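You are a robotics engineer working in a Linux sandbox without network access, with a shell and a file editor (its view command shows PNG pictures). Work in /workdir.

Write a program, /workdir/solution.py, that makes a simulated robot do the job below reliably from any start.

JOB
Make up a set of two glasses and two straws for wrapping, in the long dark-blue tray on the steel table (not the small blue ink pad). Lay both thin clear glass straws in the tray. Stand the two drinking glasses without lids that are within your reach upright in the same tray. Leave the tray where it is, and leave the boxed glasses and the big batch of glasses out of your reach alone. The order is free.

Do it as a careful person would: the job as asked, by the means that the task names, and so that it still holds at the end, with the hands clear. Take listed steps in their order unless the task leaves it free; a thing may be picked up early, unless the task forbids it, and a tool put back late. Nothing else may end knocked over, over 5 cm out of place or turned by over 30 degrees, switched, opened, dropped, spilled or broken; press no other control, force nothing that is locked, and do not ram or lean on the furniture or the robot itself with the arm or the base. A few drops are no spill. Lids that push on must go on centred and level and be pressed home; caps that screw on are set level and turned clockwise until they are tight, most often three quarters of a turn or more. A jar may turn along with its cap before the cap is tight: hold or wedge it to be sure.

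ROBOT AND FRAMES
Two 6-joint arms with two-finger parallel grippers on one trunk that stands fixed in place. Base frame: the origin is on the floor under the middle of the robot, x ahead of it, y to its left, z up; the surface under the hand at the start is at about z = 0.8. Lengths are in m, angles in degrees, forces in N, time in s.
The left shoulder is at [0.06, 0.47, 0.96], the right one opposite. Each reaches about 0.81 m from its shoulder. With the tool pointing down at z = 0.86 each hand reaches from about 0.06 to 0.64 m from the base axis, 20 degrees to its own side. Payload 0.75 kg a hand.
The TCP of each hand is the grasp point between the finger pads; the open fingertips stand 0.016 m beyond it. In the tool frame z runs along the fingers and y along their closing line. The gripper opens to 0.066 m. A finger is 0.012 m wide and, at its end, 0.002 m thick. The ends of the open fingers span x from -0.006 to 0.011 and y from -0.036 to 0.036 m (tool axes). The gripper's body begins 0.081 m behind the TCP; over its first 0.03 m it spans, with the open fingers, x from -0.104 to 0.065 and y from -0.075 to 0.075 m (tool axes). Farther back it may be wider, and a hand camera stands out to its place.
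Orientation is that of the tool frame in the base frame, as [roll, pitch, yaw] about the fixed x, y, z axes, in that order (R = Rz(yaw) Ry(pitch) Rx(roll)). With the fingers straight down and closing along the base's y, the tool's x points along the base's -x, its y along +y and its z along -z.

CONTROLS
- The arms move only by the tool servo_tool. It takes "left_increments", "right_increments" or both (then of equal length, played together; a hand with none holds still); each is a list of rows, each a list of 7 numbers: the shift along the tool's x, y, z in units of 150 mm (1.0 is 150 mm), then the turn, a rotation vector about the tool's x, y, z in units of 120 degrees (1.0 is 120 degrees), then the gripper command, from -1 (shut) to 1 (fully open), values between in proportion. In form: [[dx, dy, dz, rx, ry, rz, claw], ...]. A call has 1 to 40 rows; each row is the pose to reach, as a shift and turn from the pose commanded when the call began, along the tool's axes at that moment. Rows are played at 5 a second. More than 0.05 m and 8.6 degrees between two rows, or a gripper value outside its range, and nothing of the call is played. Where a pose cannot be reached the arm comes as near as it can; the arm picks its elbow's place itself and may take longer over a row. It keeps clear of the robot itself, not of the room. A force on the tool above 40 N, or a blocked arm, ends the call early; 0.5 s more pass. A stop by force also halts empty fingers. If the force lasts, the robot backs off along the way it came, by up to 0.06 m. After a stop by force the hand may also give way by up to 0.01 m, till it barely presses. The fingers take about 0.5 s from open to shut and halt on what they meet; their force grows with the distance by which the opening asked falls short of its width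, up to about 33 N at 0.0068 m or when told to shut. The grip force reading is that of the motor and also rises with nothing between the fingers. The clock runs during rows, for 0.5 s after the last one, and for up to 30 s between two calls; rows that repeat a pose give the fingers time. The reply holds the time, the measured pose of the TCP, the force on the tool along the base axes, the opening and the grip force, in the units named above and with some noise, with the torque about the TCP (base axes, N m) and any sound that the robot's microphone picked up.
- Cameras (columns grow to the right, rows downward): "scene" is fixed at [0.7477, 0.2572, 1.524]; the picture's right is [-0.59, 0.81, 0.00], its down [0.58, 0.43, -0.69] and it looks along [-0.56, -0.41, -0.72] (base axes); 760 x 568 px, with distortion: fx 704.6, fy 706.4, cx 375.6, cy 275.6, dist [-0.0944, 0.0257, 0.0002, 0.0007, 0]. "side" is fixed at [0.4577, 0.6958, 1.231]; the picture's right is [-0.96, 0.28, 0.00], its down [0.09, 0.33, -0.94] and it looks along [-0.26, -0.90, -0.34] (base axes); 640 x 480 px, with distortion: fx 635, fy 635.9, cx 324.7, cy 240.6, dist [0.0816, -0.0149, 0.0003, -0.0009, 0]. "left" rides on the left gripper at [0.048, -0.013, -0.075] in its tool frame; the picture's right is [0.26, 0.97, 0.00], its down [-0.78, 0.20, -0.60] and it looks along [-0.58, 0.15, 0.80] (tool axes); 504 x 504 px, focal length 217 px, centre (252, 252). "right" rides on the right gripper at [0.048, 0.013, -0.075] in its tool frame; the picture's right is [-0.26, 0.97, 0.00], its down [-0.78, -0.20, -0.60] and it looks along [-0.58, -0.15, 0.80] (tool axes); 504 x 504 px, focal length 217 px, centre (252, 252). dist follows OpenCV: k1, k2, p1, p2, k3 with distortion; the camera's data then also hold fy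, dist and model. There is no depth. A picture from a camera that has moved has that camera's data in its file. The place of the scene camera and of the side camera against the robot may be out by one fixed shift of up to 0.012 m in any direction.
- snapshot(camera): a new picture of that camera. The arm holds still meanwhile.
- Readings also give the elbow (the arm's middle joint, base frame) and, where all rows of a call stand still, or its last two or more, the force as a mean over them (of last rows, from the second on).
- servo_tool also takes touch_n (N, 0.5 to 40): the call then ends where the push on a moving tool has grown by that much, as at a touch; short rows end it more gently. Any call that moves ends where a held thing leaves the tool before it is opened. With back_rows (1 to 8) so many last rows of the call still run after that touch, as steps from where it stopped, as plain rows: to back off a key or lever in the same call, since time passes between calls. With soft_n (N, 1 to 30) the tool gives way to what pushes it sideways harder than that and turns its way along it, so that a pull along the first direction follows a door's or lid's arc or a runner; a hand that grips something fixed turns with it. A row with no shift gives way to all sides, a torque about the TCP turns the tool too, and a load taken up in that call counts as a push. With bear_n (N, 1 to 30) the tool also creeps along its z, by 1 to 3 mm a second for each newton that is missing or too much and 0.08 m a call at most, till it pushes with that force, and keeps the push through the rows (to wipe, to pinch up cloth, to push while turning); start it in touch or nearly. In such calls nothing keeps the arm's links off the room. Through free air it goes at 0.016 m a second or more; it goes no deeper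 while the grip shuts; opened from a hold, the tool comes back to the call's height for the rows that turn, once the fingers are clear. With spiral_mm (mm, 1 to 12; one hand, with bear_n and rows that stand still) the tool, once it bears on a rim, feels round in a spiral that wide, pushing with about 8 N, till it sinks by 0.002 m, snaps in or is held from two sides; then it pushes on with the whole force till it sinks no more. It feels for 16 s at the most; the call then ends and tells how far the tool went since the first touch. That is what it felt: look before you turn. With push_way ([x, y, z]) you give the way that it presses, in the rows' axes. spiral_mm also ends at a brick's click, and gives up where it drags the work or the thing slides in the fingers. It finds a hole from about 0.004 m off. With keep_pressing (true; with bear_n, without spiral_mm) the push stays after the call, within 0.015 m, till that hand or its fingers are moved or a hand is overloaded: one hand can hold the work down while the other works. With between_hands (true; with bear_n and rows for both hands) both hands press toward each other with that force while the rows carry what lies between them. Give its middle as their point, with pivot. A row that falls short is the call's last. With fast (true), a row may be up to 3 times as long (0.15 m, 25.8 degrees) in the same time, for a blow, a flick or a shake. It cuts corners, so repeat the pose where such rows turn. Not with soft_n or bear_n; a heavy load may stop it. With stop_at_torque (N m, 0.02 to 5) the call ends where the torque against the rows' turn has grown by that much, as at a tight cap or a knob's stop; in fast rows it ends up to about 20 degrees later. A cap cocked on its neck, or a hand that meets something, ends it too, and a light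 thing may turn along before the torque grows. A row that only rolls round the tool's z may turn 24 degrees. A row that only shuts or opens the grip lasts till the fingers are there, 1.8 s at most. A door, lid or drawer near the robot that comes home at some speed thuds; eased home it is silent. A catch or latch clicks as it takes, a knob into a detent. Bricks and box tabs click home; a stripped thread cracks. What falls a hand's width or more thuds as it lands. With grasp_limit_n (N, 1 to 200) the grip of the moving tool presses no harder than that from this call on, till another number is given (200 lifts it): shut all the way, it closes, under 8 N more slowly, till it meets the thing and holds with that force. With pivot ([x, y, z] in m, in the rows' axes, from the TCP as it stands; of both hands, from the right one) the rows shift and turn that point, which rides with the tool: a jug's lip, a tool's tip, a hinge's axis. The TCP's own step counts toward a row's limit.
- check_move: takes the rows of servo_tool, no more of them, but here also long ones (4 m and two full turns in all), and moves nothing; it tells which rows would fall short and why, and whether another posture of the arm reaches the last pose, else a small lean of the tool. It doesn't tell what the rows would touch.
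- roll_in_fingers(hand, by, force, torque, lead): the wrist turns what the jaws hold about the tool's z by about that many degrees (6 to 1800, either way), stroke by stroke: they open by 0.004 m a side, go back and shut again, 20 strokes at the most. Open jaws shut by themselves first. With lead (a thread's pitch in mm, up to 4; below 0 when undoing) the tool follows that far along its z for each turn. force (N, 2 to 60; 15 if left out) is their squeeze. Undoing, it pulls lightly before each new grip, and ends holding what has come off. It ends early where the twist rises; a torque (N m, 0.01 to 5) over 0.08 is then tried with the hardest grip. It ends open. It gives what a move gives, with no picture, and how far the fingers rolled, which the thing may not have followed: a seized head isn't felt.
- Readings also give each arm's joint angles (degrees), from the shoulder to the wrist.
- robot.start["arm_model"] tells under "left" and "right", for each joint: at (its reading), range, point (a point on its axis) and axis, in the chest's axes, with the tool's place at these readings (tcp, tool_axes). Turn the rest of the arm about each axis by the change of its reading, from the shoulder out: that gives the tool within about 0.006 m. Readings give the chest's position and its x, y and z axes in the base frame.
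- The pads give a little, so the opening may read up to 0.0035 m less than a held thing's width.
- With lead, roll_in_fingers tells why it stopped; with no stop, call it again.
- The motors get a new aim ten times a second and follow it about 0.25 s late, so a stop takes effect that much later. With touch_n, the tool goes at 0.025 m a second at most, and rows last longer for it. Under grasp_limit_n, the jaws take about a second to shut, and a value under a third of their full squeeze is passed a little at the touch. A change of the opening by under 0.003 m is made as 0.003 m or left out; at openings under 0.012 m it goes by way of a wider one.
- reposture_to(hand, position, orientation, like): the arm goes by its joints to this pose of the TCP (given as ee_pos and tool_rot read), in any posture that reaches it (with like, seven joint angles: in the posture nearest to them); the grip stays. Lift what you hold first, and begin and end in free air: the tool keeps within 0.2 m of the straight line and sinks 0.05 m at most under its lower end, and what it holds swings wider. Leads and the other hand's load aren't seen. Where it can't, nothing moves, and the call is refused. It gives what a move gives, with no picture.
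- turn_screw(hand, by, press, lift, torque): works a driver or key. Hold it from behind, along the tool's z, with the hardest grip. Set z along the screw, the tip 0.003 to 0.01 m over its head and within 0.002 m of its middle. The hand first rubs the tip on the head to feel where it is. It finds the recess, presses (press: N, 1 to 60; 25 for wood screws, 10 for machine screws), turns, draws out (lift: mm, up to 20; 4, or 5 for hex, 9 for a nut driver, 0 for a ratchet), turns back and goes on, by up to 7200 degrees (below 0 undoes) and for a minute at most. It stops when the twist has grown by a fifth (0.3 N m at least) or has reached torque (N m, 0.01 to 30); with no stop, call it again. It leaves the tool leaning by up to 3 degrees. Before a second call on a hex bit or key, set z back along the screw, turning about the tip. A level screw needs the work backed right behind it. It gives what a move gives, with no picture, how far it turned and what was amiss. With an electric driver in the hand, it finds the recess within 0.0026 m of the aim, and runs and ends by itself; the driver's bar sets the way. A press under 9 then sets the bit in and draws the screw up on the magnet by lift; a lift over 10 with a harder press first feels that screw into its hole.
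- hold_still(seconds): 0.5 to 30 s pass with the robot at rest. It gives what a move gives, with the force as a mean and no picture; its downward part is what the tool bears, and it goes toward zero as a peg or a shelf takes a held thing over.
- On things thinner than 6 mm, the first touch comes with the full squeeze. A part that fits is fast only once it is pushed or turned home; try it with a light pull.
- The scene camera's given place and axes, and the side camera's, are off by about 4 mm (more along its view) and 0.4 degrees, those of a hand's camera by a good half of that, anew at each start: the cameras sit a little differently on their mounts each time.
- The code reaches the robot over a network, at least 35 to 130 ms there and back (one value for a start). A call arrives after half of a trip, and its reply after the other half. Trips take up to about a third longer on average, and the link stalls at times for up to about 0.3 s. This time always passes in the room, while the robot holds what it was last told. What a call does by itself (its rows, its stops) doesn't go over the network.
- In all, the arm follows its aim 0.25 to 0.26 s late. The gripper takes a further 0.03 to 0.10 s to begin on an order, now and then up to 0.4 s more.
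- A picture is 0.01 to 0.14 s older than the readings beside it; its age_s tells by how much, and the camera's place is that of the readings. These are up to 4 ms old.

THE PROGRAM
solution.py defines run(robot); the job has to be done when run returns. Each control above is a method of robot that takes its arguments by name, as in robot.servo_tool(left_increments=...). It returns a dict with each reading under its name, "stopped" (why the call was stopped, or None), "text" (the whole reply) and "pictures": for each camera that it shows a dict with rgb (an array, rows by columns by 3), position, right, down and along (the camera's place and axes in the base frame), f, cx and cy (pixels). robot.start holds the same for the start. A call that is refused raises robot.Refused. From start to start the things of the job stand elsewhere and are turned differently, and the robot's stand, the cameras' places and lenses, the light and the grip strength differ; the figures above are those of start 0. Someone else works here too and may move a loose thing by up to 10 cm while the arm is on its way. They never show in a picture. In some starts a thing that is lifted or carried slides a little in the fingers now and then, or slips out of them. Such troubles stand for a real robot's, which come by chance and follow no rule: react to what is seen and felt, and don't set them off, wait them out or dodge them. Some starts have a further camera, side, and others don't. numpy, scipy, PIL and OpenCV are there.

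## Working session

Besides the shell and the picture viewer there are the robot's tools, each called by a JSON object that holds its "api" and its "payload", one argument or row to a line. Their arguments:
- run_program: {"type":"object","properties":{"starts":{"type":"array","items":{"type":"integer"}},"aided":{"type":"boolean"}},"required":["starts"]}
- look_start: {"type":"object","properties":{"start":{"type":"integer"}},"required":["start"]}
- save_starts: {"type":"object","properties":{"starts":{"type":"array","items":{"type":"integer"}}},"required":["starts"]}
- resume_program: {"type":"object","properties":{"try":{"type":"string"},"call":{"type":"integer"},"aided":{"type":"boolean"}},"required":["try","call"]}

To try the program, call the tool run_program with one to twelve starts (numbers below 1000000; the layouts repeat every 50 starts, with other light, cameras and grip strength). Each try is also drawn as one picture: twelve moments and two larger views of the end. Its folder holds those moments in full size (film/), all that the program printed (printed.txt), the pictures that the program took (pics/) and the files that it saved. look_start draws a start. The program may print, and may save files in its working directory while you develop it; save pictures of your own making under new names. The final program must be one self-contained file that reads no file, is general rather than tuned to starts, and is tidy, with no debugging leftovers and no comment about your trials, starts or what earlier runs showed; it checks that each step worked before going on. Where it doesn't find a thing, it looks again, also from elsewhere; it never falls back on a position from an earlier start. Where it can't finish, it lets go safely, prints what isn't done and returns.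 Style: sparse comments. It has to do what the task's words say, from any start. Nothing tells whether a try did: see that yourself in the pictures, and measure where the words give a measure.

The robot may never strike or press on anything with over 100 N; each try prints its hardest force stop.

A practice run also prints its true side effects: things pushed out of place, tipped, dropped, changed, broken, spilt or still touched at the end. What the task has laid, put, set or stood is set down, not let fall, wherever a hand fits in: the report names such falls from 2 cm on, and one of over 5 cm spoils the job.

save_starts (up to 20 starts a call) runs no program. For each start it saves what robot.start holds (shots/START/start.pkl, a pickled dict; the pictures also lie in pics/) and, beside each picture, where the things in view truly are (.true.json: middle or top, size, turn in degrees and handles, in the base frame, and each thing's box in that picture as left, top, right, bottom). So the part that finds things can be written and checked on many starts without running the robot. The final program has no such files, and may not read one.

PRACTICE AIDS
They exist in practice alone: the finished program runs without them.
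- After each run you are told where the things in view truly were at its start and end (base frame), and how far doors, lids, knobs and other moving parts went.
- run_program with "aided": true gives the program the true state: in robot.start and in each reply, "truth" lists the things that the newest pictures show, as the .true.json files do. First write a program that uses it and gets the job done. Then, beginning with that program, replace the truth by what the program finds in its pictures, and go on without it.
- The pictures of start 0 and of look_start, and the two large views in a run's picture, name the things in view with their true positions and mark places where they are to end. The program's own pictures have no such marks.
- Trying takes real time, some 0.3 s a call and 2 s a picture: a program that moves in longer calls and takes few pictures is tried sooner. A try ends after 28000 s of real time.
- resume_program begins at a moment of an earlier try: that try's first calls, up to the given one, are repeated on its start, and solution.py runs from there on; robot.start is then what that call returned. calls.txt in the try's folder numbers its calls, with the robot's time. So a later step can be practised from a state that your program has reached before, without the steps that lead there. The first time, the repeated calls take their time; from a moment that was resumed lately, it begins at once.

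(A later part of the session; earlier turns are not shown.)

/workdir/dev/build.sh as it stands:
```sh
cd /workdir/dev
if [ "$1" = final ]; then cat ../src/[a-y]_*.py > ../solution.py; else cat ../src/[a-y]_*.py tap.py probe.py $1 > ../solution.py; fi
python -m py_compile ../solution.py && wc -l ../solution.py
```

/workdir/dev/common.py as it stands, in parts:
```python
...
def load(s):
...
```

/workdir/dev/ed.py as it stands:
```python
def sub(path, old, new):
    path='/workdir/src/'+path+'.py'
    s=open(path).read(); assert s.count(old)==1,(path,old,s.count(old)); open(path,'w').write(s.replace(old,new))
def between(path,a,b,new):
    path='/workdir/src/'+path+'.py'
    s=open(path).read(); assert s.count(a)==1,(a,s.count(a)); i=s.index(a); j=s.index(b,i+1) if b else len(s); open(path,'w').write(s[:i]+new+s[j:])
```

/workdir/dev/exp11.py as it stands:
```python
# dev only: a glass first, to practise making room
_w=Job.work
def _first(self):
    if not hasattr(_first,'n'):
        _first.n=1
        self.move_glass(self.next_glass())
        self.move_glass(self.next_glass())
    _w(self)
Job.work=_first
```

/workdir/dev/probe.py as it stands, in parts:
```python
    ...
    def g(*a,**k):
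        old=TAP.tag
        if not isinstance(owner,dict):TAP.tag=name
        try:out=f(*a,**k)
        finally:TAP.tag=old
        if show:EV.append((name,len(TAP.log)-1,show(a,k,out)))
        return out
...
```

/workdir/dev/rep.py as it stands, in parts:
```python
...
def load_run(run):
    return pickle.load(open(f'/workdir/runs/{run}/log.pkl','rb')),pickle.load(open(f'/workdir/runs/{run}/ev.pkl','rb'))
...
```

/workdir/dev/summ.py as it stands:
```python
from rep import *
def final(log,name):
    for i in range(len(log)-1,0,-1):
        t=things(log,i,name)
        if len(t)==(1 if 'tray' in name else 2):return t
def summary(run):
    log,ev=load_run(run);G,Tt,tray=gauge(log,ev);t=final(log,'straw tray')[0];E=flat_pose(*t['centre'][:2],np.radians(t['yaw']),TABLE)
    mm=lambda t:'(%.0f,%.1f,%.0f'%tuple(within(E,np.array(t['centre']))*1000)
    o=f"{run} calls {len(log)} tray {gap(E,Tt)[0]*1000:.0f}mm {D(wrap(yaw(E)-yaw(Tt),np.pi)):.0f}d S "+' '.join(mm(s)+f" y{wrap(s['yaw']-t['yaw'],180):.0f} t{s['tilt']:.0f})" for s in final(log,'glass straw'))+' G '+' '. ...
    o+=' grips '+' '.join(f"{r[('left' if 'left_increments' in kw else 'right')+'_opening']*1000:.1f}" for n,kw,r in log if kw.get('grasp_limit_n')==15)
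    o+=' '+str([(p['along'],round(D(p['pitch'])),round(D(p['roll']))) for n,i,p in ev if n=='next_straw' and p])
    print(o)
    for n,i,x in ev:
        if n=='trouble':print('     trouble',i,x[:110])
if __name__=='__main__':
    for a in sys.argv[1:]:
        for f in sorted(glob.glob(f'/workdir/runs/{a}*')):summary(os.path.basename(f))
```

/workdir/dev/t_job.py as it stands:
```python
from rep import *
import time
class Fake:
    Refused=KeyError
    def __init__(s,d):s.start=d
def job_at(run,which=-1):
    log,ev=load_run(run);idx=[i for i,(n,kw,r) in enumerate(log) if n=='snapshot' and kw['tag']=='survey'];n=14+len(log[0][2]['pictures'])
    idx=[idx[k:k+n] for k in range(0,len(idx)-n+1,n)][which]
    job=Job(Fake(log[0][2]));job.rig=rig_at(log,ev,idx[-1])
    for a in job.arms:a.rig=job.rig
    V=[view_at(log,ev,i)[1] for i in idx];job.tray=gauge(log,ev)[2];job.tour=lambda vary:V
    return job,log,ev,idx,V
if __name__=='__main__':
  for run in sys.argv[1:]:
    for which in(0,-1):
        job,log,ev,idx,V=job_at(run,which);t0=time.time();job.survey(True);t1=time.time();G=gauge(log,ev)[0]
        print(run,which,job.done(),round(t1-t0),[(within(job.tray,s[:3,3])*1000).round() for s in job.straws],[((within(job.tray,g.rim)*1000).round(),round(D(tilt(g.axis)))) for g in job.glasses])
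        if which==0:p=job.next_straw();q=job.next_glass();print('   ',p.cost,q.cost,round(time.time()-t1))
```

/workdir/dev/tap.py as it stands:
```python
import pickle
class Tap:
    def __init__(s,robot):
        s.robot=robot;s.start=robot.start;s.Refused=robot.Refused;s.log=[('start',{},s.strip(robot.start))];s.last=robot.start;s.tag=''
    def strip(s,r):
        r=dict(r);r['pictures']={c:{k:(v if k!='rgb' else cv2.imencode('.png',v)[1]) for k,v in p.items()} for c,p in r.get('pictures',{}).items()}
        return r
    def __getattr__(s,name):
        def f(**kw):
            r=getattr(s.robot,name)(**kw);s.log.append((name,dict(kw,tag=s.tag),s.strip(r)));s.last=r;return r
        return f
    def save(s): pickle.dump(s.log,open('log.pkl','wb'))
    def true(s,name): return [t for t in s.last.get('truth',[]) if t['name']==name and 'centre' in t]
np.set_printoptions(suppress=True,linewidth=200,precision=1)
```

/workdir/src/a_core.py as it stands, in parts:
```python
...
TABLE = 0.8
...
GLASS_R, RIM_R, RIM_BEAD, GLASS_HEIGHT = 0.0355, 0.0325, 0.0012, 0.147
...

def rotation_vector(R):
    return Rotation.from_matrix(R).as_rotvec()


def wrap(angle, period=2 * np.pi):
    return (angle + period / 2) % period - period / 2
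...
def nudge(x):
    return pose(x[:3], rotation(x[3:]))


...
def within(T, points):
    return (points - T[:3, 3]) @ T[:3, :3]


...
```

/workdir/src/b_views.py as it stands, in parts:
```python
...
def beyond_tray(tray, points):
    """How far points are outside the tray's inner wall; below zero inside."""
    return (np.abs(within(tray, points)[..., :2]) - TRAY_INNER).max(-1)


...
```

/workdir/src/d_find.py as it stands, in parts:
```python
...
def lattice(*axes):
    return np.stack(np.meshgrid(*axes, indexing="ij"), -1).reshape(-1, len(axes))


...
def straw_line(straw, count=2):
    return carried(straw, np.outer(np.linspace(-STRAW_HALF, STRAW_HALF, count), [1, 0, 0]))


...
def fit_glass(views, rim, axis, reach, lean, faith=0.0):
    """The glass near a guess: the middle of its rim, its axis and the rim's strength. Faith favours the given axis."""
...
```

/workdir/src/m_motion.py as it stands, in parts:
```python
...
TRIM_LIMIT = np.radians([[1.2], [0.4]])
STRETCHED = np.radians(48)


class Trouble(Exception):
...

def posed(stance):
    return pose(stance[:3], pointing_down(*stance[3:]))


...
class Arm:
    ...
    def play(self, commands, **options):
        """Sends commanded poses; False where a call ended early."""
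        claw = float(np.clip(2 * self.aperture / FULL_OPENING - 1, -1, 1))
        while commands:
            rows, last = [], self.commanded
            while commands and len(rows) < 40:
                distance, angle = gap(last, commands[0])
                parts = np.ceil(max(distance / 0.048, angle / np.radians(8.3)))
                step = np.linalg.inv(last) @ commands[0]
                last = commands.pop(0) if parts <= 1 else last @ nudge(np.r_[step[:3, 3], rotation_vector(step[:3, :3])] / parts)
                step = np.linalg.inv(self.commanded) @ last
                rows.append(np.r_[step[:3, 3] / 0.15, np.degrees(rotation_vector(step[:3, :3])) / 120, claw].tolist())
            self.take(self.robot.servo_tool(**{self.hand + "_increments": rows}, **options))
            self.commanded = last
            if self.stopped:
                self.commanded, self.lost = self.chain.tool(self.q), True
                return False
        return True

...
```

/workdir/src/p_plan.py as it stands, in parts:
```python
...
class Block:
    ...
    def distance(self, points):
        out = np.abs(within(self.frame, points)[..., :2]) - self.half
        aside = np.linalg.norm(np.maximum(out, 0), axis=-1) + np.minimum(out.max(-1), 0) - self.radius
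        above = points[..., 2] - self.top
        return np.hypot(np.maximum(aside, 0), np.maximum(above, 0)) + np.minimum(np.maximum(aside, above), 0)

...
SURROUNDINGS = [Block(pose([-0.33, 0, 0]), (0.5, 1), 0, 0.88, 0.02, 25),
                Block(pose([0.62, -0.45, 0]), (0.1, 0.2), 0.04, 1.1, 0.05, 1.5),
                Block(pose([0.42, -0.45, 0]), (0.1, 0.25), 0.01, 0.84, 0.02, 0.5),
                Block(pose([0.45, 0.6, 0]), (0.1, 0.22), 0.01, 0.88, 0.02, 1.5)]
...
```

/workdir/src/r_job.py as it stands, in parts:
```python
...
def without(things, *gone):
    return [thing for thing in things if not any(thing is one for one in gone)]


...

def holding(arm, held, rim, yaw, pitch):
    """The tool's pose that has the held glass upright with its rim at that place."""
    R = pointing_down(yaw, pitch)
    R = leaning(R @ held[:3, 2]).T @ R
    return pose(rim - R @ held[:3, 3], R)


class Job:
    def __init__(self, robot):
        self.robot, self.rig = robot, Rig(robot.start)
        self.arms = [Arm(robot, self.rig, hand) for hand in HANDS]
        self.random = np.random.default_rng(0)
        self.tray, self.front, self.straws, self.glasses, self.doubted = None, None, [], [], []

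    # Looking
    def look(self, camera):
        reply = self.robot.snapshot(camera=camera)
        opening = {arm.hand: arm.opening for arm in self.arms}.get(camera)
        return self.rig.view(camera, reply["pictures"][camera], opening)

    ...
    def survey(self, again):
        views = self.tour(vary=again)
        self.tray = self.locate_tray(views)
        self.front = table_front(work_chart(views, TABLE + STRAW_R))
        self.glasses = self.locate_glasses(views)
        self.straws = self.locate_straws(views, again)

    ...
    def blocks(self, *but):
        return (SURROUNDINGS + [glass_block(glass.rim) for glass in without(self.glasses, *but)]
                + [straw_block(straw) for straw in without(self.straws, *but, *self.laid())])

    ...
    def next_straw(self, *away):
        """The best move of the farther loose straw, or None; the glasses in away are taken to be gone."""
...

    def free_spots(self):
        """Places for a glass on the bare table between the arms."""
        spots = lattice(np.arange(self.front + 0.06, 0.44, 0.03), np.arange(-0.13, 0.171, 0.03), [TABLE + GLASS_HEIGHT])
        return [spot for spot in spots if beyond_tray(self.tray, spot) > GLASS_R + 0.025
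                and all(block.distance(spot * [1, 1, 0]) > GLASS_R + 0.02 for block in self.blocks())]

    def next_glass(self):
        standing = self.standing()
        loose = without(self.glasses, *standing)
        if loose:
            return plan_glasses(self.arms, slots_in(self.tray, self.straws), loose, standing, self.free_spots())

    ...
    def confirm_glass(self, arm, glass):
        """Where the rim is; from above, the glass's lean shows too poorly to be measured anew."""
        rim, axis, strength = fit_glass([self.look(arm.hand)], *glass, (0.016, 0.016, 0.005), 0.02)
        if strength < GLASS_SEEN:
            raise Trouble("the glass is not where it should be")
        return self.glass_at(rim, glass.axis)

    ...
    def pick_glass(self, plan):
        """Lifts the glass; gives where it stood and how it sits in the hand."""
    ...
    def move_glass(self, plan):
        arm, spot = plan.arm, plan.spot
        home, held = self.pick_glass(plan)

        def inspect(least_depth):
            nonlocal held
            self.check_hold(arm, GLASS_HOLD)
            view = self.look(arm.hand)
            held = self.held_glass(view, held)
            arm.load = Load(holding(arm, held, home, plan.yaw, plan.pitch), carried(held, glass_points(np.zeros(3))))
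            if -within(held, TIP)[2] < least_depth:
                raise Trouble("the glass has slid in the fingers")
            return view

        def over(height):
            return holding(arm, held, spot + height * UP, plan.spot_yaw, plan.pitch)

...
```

```bash
cd /workdir/dev; python summ.py 031 | cut -c1-220 | grep -v "nothing more"; for s in 4 5 7; do python rep.py 031_start$s | grep -e next_ -e make_room -e "survey" -e trouble | cut -c1-150 | head -14; done
cat > z.py <<'EOF'
from t_job import *
for run in('031_start4','031_start5'):
    job,log,ev,idx,V=job_at(run,-1);job.survey(True)
    print(run,job.front,[g.rim.round(3) for g in job.glasses],len(job.free_spots()),[s.round(2)[:2].tolist() for s in job.free_spots()])
    for away in [*itertools.combinations(job.glasses, 1), job.glasses]:
        p=job.next_straw(*away);print([g.rim.round(2) for g in away],p and p.cost)
EOF
python z.py
```

```text
031_start4 calls 406 tray 0mm 0d S (19,226.4,4 y7 t0) (15,144.3,4 y-1 t0) G (54,-1.1,78 t0) (-143,197.5,74 t0) grips  [(-0.05, 20, 0), (-0.05, 20, 0), (-0.05, 20, 0), (-0.05, 20, 0), (-0.05, 20, 0), (-0.05, 20, 0), (-0.0
031_start5 calls 403 tray 0mm 0d S (-22,-208.0,4 y6 t0) (-50,-115.2,4 y13 t0) G (-42,0.5,78 t0) (185,-187.4,74 t0) grips  [(-0.05, 20, 0), (-0.05, 30, 0), (-0.05, 30, 0), (-0.05, 30, 0), (-0.05, 30, 0), (-0.05, 30, 0), (
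031_start7 calls 551 tray 2mm -3d S (-0,47.0,8 y2 t91) (-3,-46.2,8 y1 t31) G (-55,-0.9,78 t0) (54,-0.2,78 t0) grips 6.9 6.9 [(-0.05, 30, 0), (-0.05, 30, 0), (-0.05, 30, 0), (-0.05, 30, 0), (-0.05, 30, 0), (-0.05, 30, 0),
     trouble 406 the straw is not where it was
40 survey s[  8 143]z4 s[ 17 226]z4 g[-142  124]t0 g[197  72]t0 laid 0 standing 0
40 next_glass cost=3.54 arm=left glass=[197  72] spot=[54  0] pitch=20 yaw=-37 spot_yaw=-59
64 next_glass cost=3.974 arm=right glass=[-142  124] spot=[-54   0] pitch=25 yaw=50 spot_yaw=61
91 next_straw None
91 next_straw None
91 next_straw None
91 next_straw cost=0.936 arm=left straw=[  8 143] along=-0.05 pitch=20 roll=0 aperture=0.032 lane=1 facing=-1
91 make_room cost=4.103 arm=right glass=[-51  -4] spot=[-146  199] pitch=25 yaw=61 spot_yaw=58
116 next_straw None
116 next_straw cost=0.936 arm=left straw=[  8 143] along=-0.05 pitch=20 roll=0 aperture=0.032 lane=1 facing=-1
116 make_room None
116 trouble nothing more can be moved
153 survey s[ 19 143]z4 s[ 21 226]z4 g[-144  197]t0 g[54 -2]t0 laid 0 standing 1
153 next_straw None
40 survey s[ 22 208]z4 s[ 54 114]z4 g[204 225]t0 g[-158  211]t0 laid 0 standing 0
40 next_glass cost=3.892 arm=left glass=[204 225] spot=[41  0] pitch=25 yaw=-42 spot_yaw=-58
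64 next_glass cost=4.198 arm=right glass=[-158  211] spot=[-54   0] pitch=25 yaw=63 spot_yaw=62
91 next_straw None
91 next_straw None
91 next_straw None
91 next_straw cost=0.269 arm=left straw=[ 54 114] along=-0.05 pitch=20 roll=0 aperture=0.032 lane=-1 facing=-1
91 make_room cost=4.194 arm=right glass=[-54   1] spot=[-185  188] pitch=25 yaw=62 spot_yaw=58
113 next_straw None
113 next_straw cost=1.589 arm=right straw=[ 54 114] along=-0.05 pitch=30 roll=0 aperture=0.032 lane=1 facing=1
113 make_room None
113 trouble nothing more can be moved
150 survey s[ 17 206]z4 s[ 55 114]z4 g[-183  187]t0 g[41 -2]t0 laid 0 standing 1
150 next_straw None
40 survey s[-81 250]z4 s[-16 139]z4 g[152 133]t0 g[-200  114]t0 laid 0 standing 0
40 next_glass cost=3.924 arm=left glass=[152 133] spot=[54  0] pitch=25 yaw=-47 spot_yaw=-59
58 next_glass cost=4.036 arm=right glass=[-200  114] spot=[-54   0] pitch=25 yaw=42 spot_yaw=60
80 next_straw None
80 next_straw None
80 next_straw None
80 next_straw cost=1.5 arm=left straw=[-16 139] along=-0.05 pitch=30 roll=0 aperture=0.032 lane=1 facing=-1
80 make_room cost=3.931 arm=left glass=[56 -2] spot=[103 221] pitch=25 yaw=-59 spot_yaw=-60
98 next_straw None
98 next_straw cost=1.962 arm=right straw=[-16 139] along=-0.05 pitch=30 roll=0 aperture=0.032 lane=1 facing=1
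98 make_room None
98 trouble nothing more can be moved
135 survey s[-76 250]z4 s[-16 139]z4 g[100 220]t0 g[-52  -3]t0 laid 0 standing 1
135 next_straw None
031_start4 0.21150000000000002 [array([ 0.3, -0.1,  0.9]), array([0.5, 0.1, 1. ])] 0 []
[array([ 0.3, -0.1,  0.9])] None
[array([0.5, 0.1, 0.9])] 0.9169304285030734
[array([ 0.3, -0.1,  0.9]), array([0.5, 0.1, 0.9])] 0.9169304285030734
031_start5 0.20850000000000002 [array([0.5, 0.1, 1. ]), array([ 0.3, -0.1,  0.9])] 0 []
[array([0.5, 0.1, 0.9])] 1.3270230115142572
[array([ 0.3, -0.1,  0.9])] None
[array([0.5, 0.1, 0.9]), array([ 0.3, -0.1,  0.9])] 0.2658392704526756
```

```bash
cd /workdir/dev; cat > z.py <<'EOF'
from ed import *
between('r_job','    def free_spots(self):','    def next_glass','''    def free_spots(self):
        """Places for a glass on the bare table: between the arms, or where one has stood."""
        xs, ys = np.arange(self.front + 0.06, 0.44, 0.03), np.arange(-0.13, 0.171, 0.03)
        between = [spot for spot in lattice(xs, ys, [TABLE + GLASS_HEIGHT])
                   if beyond_tray(self.tray, spot) > GLASS_R + 0.025 and self.room_at(spot) > 0.02]
        return between + [spot for spot in self.vacated if self.room_at(spot, SURROUNDINGS) > 0.01]

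    def room_at(self, spot, but=()):
        return min((block.distance(spot * [1, 1, 0]) for block in without(self.blocks(), *but)), default=1) - GLASS_R

''')
sub('r_job','''        self.tray, self.front, self.straws, self.glasses, self.doubted = None, None, [], [], []
''','''        self.tray, self.front, self.straws, self.glasses = None, None, [], []
        self.doubted, self.vacated = [], []
''')
sub('r_job','''        home, held = self.pick_glass(plan)
''','''        home, held = self.pick_glass(plan)
        if beyond_tray(self.tray, home) > GLASS_R:
            self.vacated.append(home)
''')
EOF
python z.py; sh build.sh exp11.py
```

```text
1651 ../solution.py
```

{"api": "run_program", "payload": {
  "starts": [4,5],
  "aided": true
}}

```text
start 4: the program ran to its end; ended at 440 s after 265 calls; force stops 0; side effects: none; picture: runs/032_start4/film.png
truly, at the start (base frame, m): glass straw middle [0.242, 0.032, 0.804], turned -84.0 degrees; straw tray top [0.468, 0.009, 0.803], turned 89.0 degrees; glass straw middle [0.324, 0.027, 0.804], turned 88.0 degrees; drinking glass middle [0.4, 0.209, 0.874], turned -170.0 degrees; drinking glass middle [0.34, -0.131, 0.874], turned 90.0 degrees; sponge middle [0.33, -0.28, 0.816]; straw tray middle [0.468, 0.009, 0.811], turned 89.0 degrees; spray bottle middle [0.5, -0.3, 0.935], turned 70.0 degrees; spray bottle trigger middle [0.487, -0.334, 1.025], turned to -0.0 degrees (shut 0.0, open 20.0); ink pad middle [0.39, 0.33, 0.808], turned -90.0 degrees; kitchen scale tare button middle [0.514, 0.305, 0.819], slid to -0.0 (shut 0.0, open 0.002); reject tray middle [0.655, -0.145, 0.815], turned -90.0 degrees; long sample box flap middle [0.712, -0.175, 0.998], turned to 150.1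 degrees (shut 0.0, open 190.0); rubber stamp middle [0.4, 0.46, 0.837], turned -85.0 degrees; kitchen scale middle [0.6, 0.36, 0.809], turned -90.0 degrees
truly, at the end (base frame, m): glass straw middle [0.514, 0.01, 0.808], turned -93.0 degrees; straw tray top [0.468, 0.009, 0.803], turned 88.0 degrees; glass straw middle [0.429, 0.007, 0.808], turned 88.0 degrees; drinking glass middle [0.472, 0.063, 0.878], turned 164.0 degrees; drinking glass middle [0.471, -0.045, 0.878], turned 114.0 degrees; spray bottle trigger middle [0.487, -0.334, 1.025], turned to -0.0 degrees (shut 0.0, open 20.0); rubber stamp middle [0.4, 0.46, 0.837], turned -85.0 degrees; sponge middle [0.33, -0.28, 0.816]; ink pad middle [0.39, 0.33, 0.808], turned -90.0 degrees; packing slip middle [0.31, 0.6, 0.8], its own corners [[0.277, 0.655, 0.8], [0.269, 0.55, 0.8], [0.343, 0.545, 0.8], [0.351, 0.65, 0.8]], 100% lying open; spray bottle middle [0.5, -0.3, 0.935], turned 70.0 degrees; kitchen scale tare button middle [0.514, 0.305, 0.819], slid to -0.0 (shut 0.0, open 0.002); black plastic lid middle [0.598, 0.512, 0.882], turned 54.0 degrees
truly, parts that move: spray bottle trigger turns from 0 (shut) to 20 (open) degrees: -0 at the start, -0 to -0 on the way, -0 at the end; kitchen scale tare button slides from 0 (shut) to 2 (open) mm: -0 at the start, -0 to -0 on the way, -0 at the end; long sample box flap turns from 0 (shut) to 190 (open) degrees: 150.1 at the start, 150.1 to 150.1 on the way, 150.1 at the end; short sample box flap turns from 0 (shut) to 190 (open) degrees: 112 at the start, 112 to 112 on the way, 112 at the end
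Both straws lie in the tray and both glasses stand in it.

start 5: the program ran to its end; ended at 1025 s after 536 calls; force stops 0; side effects: glass tipped; picture: runs/032_start5/film.png
truly, at the start (base frame, m): glass straw middle [0.278, 0.082, 0.804], turned -93.0 degrees; straw tray top [0.48, 0.028, 0.803], turned -99.0 degrees; glass straw middle [0.374, 0.095, 0.804], turned -86.0 degrees; drinking glass middle [0.288, 0.264, 0.874], turned 117.0 degrees; drinking glass middle [0.246, -0.097, 0.874], turned -43.0 degrees; sponge middle [0.33, -0.23, 0.816]; spray bottle trigger middle [0.487, -0.285, 1.025], turned to -0.0 degrees (shut 0.0, open 20.0); straw tray middle [0.48, 0.028, 0.811], turned -99.0 degrees; spray bottle middle [0.5, -0.25, 0.935], turned 70.0 degrees; ink pad middle [0.39, 0.38, 0.808], turned -90.0 degrees; long sample box flap middle [0.712, -0.125, 0.998], turned to 150.1 degrees (shut 0.0, open 190.0); reject tray middle [0.655, -0.095, 0.815], turned -90.0 degrees
truly, at the end (base frame, m): glass straw middle [0.527, 0.02, 0.808], turned -99.0 degrees; straw tray top [0.488, 0.029, 0.803], turned -100.0 degrees; glass straw middle [0.44, 0.032, 0.808], turned -102.0 degrees; drinking glass middle [0.651, 0.217, 0.835], turned -164.0 degrees; drinking glass middle [0.474, -0.023, 0.878], turned -40.0 degrees; spray bottle trigger middle [0.487, -0.285, 1.025], turned to -0.0 degrees (shut 0.0, open 20.0); ink pad middle [0.39, 0.38, 0.808], turned -90.0 degrees; sponge middle [0.33, -0.23, 0.816]; spray bottle middle [0.5, -0.25, 0.935], turned 70.0 degrees
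truly, parts that move: spray bottle trigger turns from 0 (shut) to 20 (open) degrees: -0 at the start, -0 to -0 on the way, -0 at the end; long sample box flap turns from 0 (shut) to 190 (open) degrees: 150.1 at the start, 150.1 to 150.1 on the way, 150.1 at the end; kitchen scale tare button slides from 0 (shut) to 2 (open) mm: -0 at the start, -0 to -0 on the way, -0 at the end; short sample box flap turns from 0 (shut) to 190 (open) degrees: 112 at the start, 112 to 112 on the way, 112 at the end; desk lamp switch slides from 0 (shut) to 2 (open) mm: -0 at the start, -0 to -0 on the way, -0 at the end
Looking afresh: the left arm was stopped: stopped in row 7 (left hand): the held thing left the tool; the commanded pose is now the measured one.
Looking afresh: the left arm was stopped: stopped in row 7 (left hand): the held thing left the tool; the commanded pose is now the measured one.
Looking afresh: a straw does not lie in the tray as it should.
Looking afresh: a straw does not lie in the tray as it should.
Looking afresh: nothing more can be moved.
Looking afresh: nothing more can be moved.
Not done: 0 straws and 1 glasses are not in the tray.
```

```bash
cd /workdir/dev; python summ.py 032 | cut -c1-260; python rep.py 032_start5 | grep -e next_ -e make_room -e "survey" -e trouble -e STOP | grep -v "next_straw None" | cut -c1-150
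```

```text
032_start4 calls 266 tray 0mm -1d S (3,-45.9,8 y-1 t62) (-3,38.9,8 y0 t29) G (54,-2.1,78 t0) (-54,-4.9,78 t0) grips 6.7 6.5 [(-0.05, 20, 0), (-0.05, 20, 0), (0, 30, 0), (-0.03, 10, -12)]
032_start5 calls 537 tray 8mm -1d S (2,40.0,8 y1 t128) (5,-47.8,8 y-2 t120) G (-213,127.9,35 t91) (54,-4.8,78 t0) grips 6.7 6.7 6.7 [(-0.05, 20, 0), (-0.05, 20, 0), (-0.05, 30, 0), (-0.05, 20, 12), (-0.05, 10, 0), (-0.05, 30, 0)]
     trouble 102 the left arm was stopped: stopped in row 7 (left hand): the held thing left the tool; the commanded pose is no
     trouble 179 the left arm was stopped: stopped in row 7 (left hand): the held thing left the tool; the commanded pose is no
     trouble 321 a straw does not lie in the tray as it should
     trouble 381 a straw does not lie in the tray as it should
     trouble 463 nothing more can be moved
     trouble 500 nothing more can be moved
40 survey s[ 20 207]z4 s[ 55 114]z4 g[204 225]t0 g[-158  211]t0 laid 0 standing 0
40 next_glass cost=3.89 arm=left glass=[204 225] spot=[41  0] pitch=25 yaw=-42 spot_yaw=-58
61 next_glass cost=4.193 arm=right glass=[-158  211] spot=[-54   0] pitch=25 yaw=63 spot_yaw=62
87 next_straw cost=0.268 arm=left straw=[ 55 114] along=-0.05 pitch=20 roll=0 aperture=0.032 lane=-1 facing=-1
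87 make_room cost=4.143 arm=left glass=[40  0] spot=[-158  213] pitch=25 yaw=-59 spot_yaw=-87
102 STOP stopped in row 7 (left hand): the held thing left the tool; the comman
102 trouble the left arm was stopped: stopped in row 7 (left hand): the held thing left the tool; the commanded pose is now the measured one
142 survey s[ 18 206]z4 s[ 54 114]z4 g[-53  -1]t0 g[ 52 -19]t0 laid 0 standing 2
142 next_straw cost=0.273 arm=left straw=[ 54 114] along=-0.05 pitch=20 roll=0 aperture=0.032 lane=-1 facing=-1
142 make_room cost=4.257 arm=right glass=[-53  -1] spot=[-185  188] pitch=25 yaw=62 spot_yaw=58
165 next_straw cost=1.45 arm=right straw=[ 54 114] along=-0.05 pitch=30 roll=0 aperture=0.032 lane=1 facing=1
165 make_room cost=4.105 arm=left glass=[ 52 -19] spot=[205 224] pitch=25 yaw=-57 spot_yaw=-42
179 STOP stopped in row 7 (left hand): the held thing left the tool; the comman
179 trouble the left arm was stopped: stopped in row 7 (left hand): the held thing left the tool; the commanded pose is now the measured one
219 survey s[  9 230]z4 s[ 38 208]z4 g[-181  187]t0 laid 0 standing 0
255 survey s[  9 230]z4 s[ 40 209]z4 g[-181  187]t0 laid 0 standing 0
291 survey s[ 39 209]z4 s[  8 230]z4 g[-181  187]t0 laid 0 standing 0
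291 next_straw cost=3.499 arm=right straw=[ 39 209] along=-0.05 pitch=20 roll=12 aperture=0.032 lane=1 facing=1
321 trouble a straw does not lie in the tray as it should
358 survey s[-17  39]z8 s[ 17 236]z4 g[-181  187]t0 laid 1 standing 0
358 next_straw cost=1.631 arm=right straw=[ 17 236] along=-0.05 pitch=10 roll=0 aperture=0.032 lane=-1 facing=1
381 trouble a straw does not lie in the tray as it should
418 survey s[ -5 -46]z8 s[-32  42]z18 g[-181  187]t0 laid 1 standing 0
418 next_straw cost=5.173 arm=right straw=[-32  42] along=-0.05 pitch=30 roll=0 aperture=0.02 lane=1 facing=1
441 next_glass cost=4.504 arm=right glass=[-181  187] spot=[-49  -4] pitch=25 yaw=59 spot_yaw=62
463 next_glass None
463 trouble nothing more can be moved
500 survey s[ 0 37]z8 s[  0 -50]z8 g[-51  -3]t0 laid 2 standing 1
500 next_glass None
500 trouble nothing more can be moved
536 survey s[ 0 39]z8 s[  0 -49]z8 g[-51  -3]t0 laid 2 standing 1
```

View /workdir/runs/032_start5/film.png

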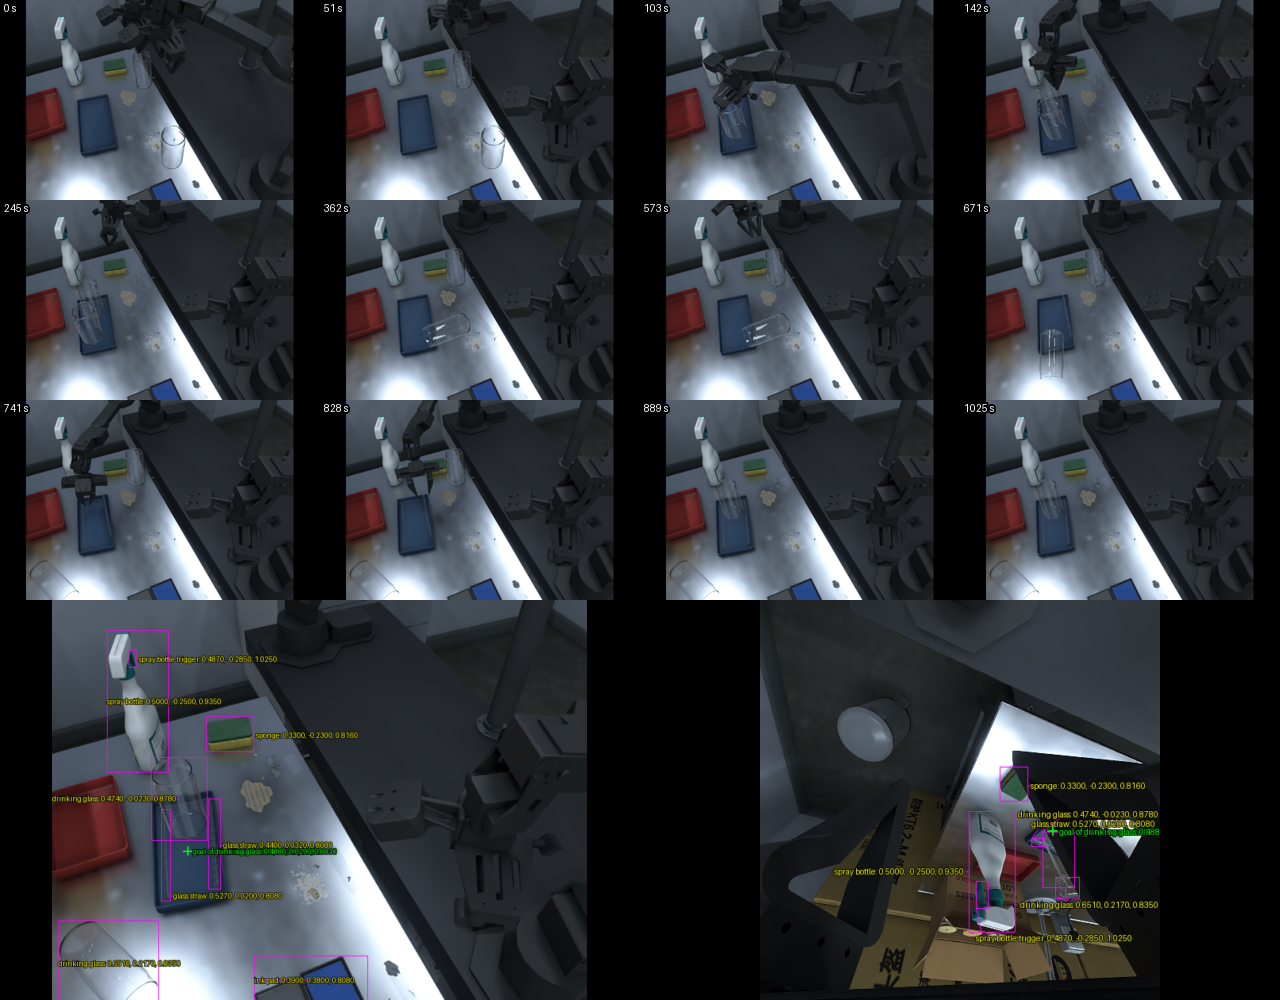

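```bash
cd /workdir/dev; python rep.py 032_start5 88 105 | cut -c1-170; python rep.py 032_start5 166 182 | cut -c1-170; python - <<'EOF'
from rep import *
log,ev=load_run('032_start5')
for i in(102,179):
    for k in range(i-4,i+1):
        n,kw,r=log[k]
        if n=='servo_tool':print(k,len(kw['left_increments']),np.round(np.array(kw['left_increments'])[:9,:3]*150).tolist() if k==i else '',r['left_gripper_force'],r['left_opening'],r['left_ft_force'],r['clock'])
    print(log[i][2]['text'][:400])
EOF
cat jumps.py slides.py
```

```text
== 032_start5
88     approach r n17 tip [-477  175  286] op 26.1 F11 
89     approach l n16 tip [ 16  22 168] op 30.4 F9 
91 fit_glass str 0.56 err [-1  0 -1] t0.2/0 guess [-1  0  0] t0.0/0
92     pick_glass l n2 tip [ 16  22 166] op 30.4 F27 
93     pick_glass l n7 tip [ 15  21 133] op 30.4 F9 
94     pick_glass l n2 tip [ 15  22 130] op 30.4 F7 
95     pick_glass l n2 tip [ 15  23 129] op 30.4 F10 
96     pick_glass l n2 tip [ 15  21 132] op 30.4 F5 
97     pick_glass l n6 tip [ 15  21 132] op 3.7 F3 g(38,0,78 t1)
98     pick_glass l n6 tip [ 17  22 151] op 3.7 F11 g(41,1,97 t1)
99   pic left g(40,1,97 t1)
99 fit_glass str 0.44 err [ 0 -1 -2] t1.4/1 guess [ 1 -1 -1] t0.5/1
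100     move_glass l n2 tip [ 16  20 159] op 3.7 F18 g(39,0,104 t1)
101   pic left g(39,-1,105 t1)
101 fit_glass str 0.38 err [ 0 -1 -2] t0.7/1 guess [ 0  0 -1] t0.5/1
102 STOP stopped in row 7 (left hand): the held thing left the tool; the comman
102     move_glass l n24 tip [ 20  53 169] op 0.0 F4 g(52,-17,78)
102 trouble the left arm was stopped: stopped in row 7 (left hand): the held thing left the tool; the commanded pose is now the measured one
103     let_go l n4 tip [ 20  53 169] op 24.0 F3 
105     let_go l n8 tip [ 20  51 216] op 24.0 F20 
== 032_start5
166     approach r n13 tip [-479  177  284] op 25.8 F9 
167     approach l n17 tip [ 27   4 166] op 29.8 F6 
169 fit_glass str 0.55 err [-1  0 -1] t0.2/0 guess [-2  1  0] t0.0/0
170     pick_glass l n2 tip [ 26   3 166] op 29.8 F10 
171     pick_glass l n2 tip [ 27   4 166] op 29.8 F11 
172     pick_glass l n2 tip [ 27   2 169] op 29.8 F10 
173     pick_glass l n7 tip [ 27   1 133] op 29.8 F9 
174     pick_glass l n2 tip [ 28   2 130] op 29.8 F5 
175     pick_glass l n6 tip [ 28   2 129] op 4.3 F8 g(53,-17,78)
176     pick_glass l n6 tip [ 28   4 151] op 4.3 F11 g(53,-15,100)
177 fit_glass str 0.32 err [ 0  0 -2] t0.6/0 guess [ 0 -1  2] t0.8/0
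178 fit_glass str 0.30 err [ 0  0 -2] t0.6/0 guess [ 0  0 -2] t0.6/0
179 STOP stopped in row 7 (left hand): the held thing left the tool; the comman
179     move_glass l n11 tip [130 163 165] op 0.0 F1 s(14,233,4 y18 t151) s(41,212,4 y31 t58) g(83,104,47 t79)
179 trouble the left arm was stopped: stopped in row 7 (left hand): the held thing left the tool; the commanded pose is now the measured one
180     let_go l n4 tip [130 163 165] op 24.0 F1 s(14,232,4 y18 t150) s(41,213,4 y31 t60)
182     let_go l n8 tip [130 162 212] op 24.0 F11 
98 6  33.4 0.0037 [-1.0, 1.3, -10.8] 194.2
100 2  33.0 0.0037 [-11.7, 11.7, -8.2] 195.5
102 24 [[-8.0, -0.0, -21.0], [1.0, -4.0, -17.0], [6.0, -9.0, -19.0], [11.0, -14.0, -21.0], [16.0, -18.0, -23.0], [25.0, -22.0, -6.0], [29.0, -26.0, -9.0], [34.0, -31.0, -11.0], [39.0, -35.0, -13.0]] 23.0 0.0 [2.8, -1.3, 1.8] 198.3
clock: 198.3
left_ee_pos: [0.4302, 0.0595, 0.9791]
left_tool_rot: [-179.1, 21.4, 89.7]
left_ft_force: [2.8, -1.3, 1.8]
left_ft_torque: [0.11, 0.24, -0.08]
left_opening: 0.0
left_gripper_force: 23.0
left_joint angles: [42.1, 30.8, 0.0, 63.5, 17.2, 72.6, -51.7]
left_elbow: [0.2118, 0.3331, 1.1872]
right_ee_pos: [0.2311, -0.4051, 1.102]
right_tool_rot: [174.5, 2.4, -147.0]
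right_ft_force: [2.6, 1.4, 
175 6  33.5 0.0043 [-5.8, 4.9, 3.0] 349.9
176 6  32.7 0.0043 [-0.5, -0.4, -11.1] 351.7
179 11 [[-3.0, 1.0, -9.0], [21.0, -7.0, -14.0], [53.0, -16.0, -26.0], [85.0, -26.0, -39.0], [118.0, -35.0, -52.0], [150.0, -44.0, -65.0], [182.0, -53.0, -79.0], [213.0, -62.0, -92.0], [236.0, -68.0, -101.0]] 25.5 0.0 [0.2, 1.2, -0.7] 354.9
clock: 354.9
left_ee_pos: [0.3388, 0.1839, 0.9776]
left_tool_rot: [178.0, 22.9, 131.8]
left_ft_force: [0.2, 1.2, -0.7]
left_ft_torque: [0.09, 0.0, 0.01]
left_opening: 0.0
left_gripper_force: 25.5
left_joint angles: [46.4, -3.8, 0.0, 113.7, -1.9, 47.3, -0.4]
left_elbow: [0.0872, 0.4409, 1.263]
right_ee_pos: [0.2316, -0.4069, 1.1029]
right_tool_rot: [174.6, 2.3, -147.2]
right_ft_force: [3.1, 0.0, 4.
from rep import *
for a in sys.argv[1:]:
  for f in sorted(glob.glob(f'/workdir/runs/{a}*/log.pkl')):
    log=pickle.load(open(f,'rb'));last={}
    for i,(n,kw,r) in enumerate(log):
        for name in('glass straw','drinking glass','straw tray'):
            c=things(log,i,name)
            if len(c)!=(1 if 'tray' in name else 2):continue
            c=np.array([t['centre'] for t in c])
            if name in last:
                j,o=last[name]
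                for k in range(len(c)):
                    d=np.linalg.norm(o-c[k],axis=1).min()
                    held=any(log[m][2].get(h+'_opening',1)<.012 for m in range(j,i+1) for h in HANDS)
                    if d>.015 and (not held or name=='straw tray'):print(f.split('/')[3],j,i,kw.get('tag'),name,k,((c[k]-o[np.linalg.norm(o-c[k],axis=1).argmin()])*1000).round())
            last[name]=i,c
from rep import *
tot={'drinking glass':[0,0],'glass straw':[0,0]}
for a in sys.argv[1:]:
  for f in sorted(glob.glob(f'/workdir/runs/{a}*/log.pkl')):
    log=pickle.load(open(f,'rb'));hold=None
    for i,(n,kw,r) in enumerate(log):
        if 'grasp_limit_n' in kw:
            h='left' if 'left_increments' in kw else 'right';name='glass straw' if kw['grasp_limit_n']==15 else 'drinking glass';hold=[h,name,r['clock'],None,[],i];tot[name][0]+=1
        if hold and 'left_opening' in r:
            h,name,t0,ref,rows,i0=hold;T=read_pose(r,h);c=things(log,i,name);op=r[h+'_opening']
            c=[t for t in c if np.linalg.norm(np.array(t['centre'])-T[:3,3])<.11]
            rel=within(T,np.array(min(c,key=lambda t:np.linalg.norm(np.array(t['centre'])-T[:3,3]))['centre'])) if c else None
            if ref is None and rel is not None:hold[3]=ref=rel
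            released=n=='servo_tool' and kw[h+'_increments'][-1][6]>-.99 if h+'_increments' in kw else False
            if not released:rows.append((r['clock']-t0,op*1000,np.linalg.norm(rel-ref)*1000 if rel is not None else -1,r[h+'_gripper_force'],'X' if r['stopped'] else ''))
            else:
                tot[name][1]+=rows[-1][0]
                if max(x[2] for x in rows)>9 or np.ptp([x[1] for x in rows])>1.5:print(f.split('/')[3],i0,name[-5:],' '.join(f'{t:.1f}s/{o:.1f}/{d:.0f}/{g:.0f}{x}' for t,o,d,g,x in rows))
                hold=None
print(tot)
```

```bash
cd /workdir/dev; sh build.sh final; awk 'length>120{print FILENAME": "FNR": "$0}' ../src/*.py | cut -c1-190; python - <<'EOF'
import re,ast
s=open('/workdir/solution.py').read()
names=set()
t=ast.parse(s)
for n in ast.walk(t):
    if isinstance(n,(ast.FunctionDef,ast.ClassDef)):names.add(n.name)
    if isinstance(n,ast.Name) and isinstance(n.ctx,ast.Store):names.add(n.id)
    if isinstance(n,ast.Attribute) and isinstance(n.ctx,ast.Store):names.add(n.attr)
    if isinstance(n,ast.arg):names.add(n.arg)
print([n for n in names if len(re.findall(r'\b'+n+r'\b',s))<2])
for f in ast.walk(t):
    if isinstance(f,ast.FunctionDef):
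        st={n.id for n in ast.walk(f) if isinstance(n,ast.Name) and isinstance(n.ctx,ast.Store)}|{a.arg for a in f.args.args}
        ld={n.id for n in ast.walk(f) if isinstance(n,ast.Name) and isinstance(n.ctx,ast.Load)}
        u=st-ld-{'_','self'}
        if u:print(f.name,u)
EOF
python -m pyflakes ../solution.py 2>&1 | head
```

```text
1593 ../solution.py
../src/d_find.py: 234:     return (rims + RIM_R * ring, np.cross(axes, ring)), (body, tangents), np.clip(4 * far[:, 0, 0] / GLASS_R - 4.4, 0, 1)
../src/m_motion.py: 96:                 last = commands.pop(0) if parts <= 1 else last @ nudge(np.r_[step[:3, 3], rotation_vector(step[:3, :3])] / parts)
../src/p_plan.py: 221:     lines = [within(tray, straw_line(straw, 41)) for straw in straws if beyond_tray(tray, straw_line(straw, 9)).min() < 0]
[]
holding {'arm'}
confirm_glass {'axis'}
python3.13: No module named pyflakes
```

```bash
cd /workdir/dev; cat > z.py <<'EOF'
from ed import *
sub('d_find','''    return (rims + RIM_R * ring, np.cross(axes, ring)), (body, tangents), np.clip(4 * far[:, 0, 0] / GLASS_R - 4.4, 0, 1)''',
'''    distinct = np.clip(4 * far[:, 0, 0] / GLASS_R - 4.4, 0, 1)
    return (rims + RIM_R * ring, np.cross(axes, ring)), (body, tangents), distinct''')
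sub('m_motion','''                step = np.linalg.inv(last) @ commands[0]
                last = commands.pop(0) if parts <= 1 else last @ nudge(np.r_[step[:3, 3], rotation_vector(step[:3, :3])] / parts)
                step = np.linalg.inv(self.commanded) @ last
                rows.append(np.r_[step[:3, 3] / 0.15, np.degrees(rotation_vector(step[:3, :3])) / 120, claw].tolist())
''','''                last = commands.pop(0) if parts <= 1 else last @ nudge(step_between(last, commands[0]) / parts)
                rows.append([*(step_between(self.commanded, last) / ROW_UNITS).tolist(), claw])
''')
sub('m_motion','''def posed(stance):''','''def step_between(T0, T1):
    """The shift and the turn from one pose to another, along the first one's axes."""
    step = np.linalg.inv(T0) @ T1
    return np.r_[step[:3, 3], Rotation.from_matrix(step[:3, :3]).as_rotvec()]


def posed(stance):''')
sub('m_motion','''STRETCHED = np.radians(48)
''','''STRETCHED = np.radians(48)
ROW_UNITS = np.repeat([0.15, np.radians(120)], 3)
''')
sub('a_core','''def rotation_vector(R):
    return Rotation.from_matrix(R).as_rotvec()


''','')
sub('p_plan','''    lines = [within(tray, straw_line(straw, 41)) for straw in straws if beyond_tray(tray, straw_line(straw, 9)).min() < 0]
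''','''    lines = [straw_line(straw, 41) for straw in straws]
    lines = [within(tray, line) for line in lines if beyond_tray(tray, line).min() < 0]
''')
sub('r_job','def holding(arm, held, rim, yaw, pitch):','def holding(held, rim, yaw, pitch):')
sub('r_job','holding(arm, held, home,','holding(held, home,')
sub('r_job','holding(arm, held, spot +','holding(held, spot +')
sub('r_job','''        rim, axis, strength = fit_glass([self.look(arm.hand)], *glass,''','''        rim, _, strength = fit_glass([self.look(arm.hand)], *glass,''')
EOF
python z.py; grep -n rotation_vector ../src/*.py; python - <<'EOF'
import glob,pickle,collections
print(collections.Counter(tuple(pickle.load(open(f,'rb'))['pictures']) for f in glob.glob('/workdir/shots/*/start.pkl')))
EOF
cat > exp12.py <<'EOF'
# dev only: goes without the side camera at about half of the starts
_ti0=Tap.__init__
def _noside(s,robot):
    class R:
        def __getattr__(q,n):return getattr(robot,n)
    r=R();st=dict(robot.start)
    if int(st['left_ee_pos'][0]*1e4)%2:st['pictures']={k:v for k,v in st['pictures'].items() if k!='side'};print('no side')
    r.start=st;_ti0(s,r)
Tap.__init__=_noside
EOF
sh build.sh exp12.py
```

```text
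Counter({('scene', 'right', 'left', 'side'): 40})
1654 ../solution.py
```

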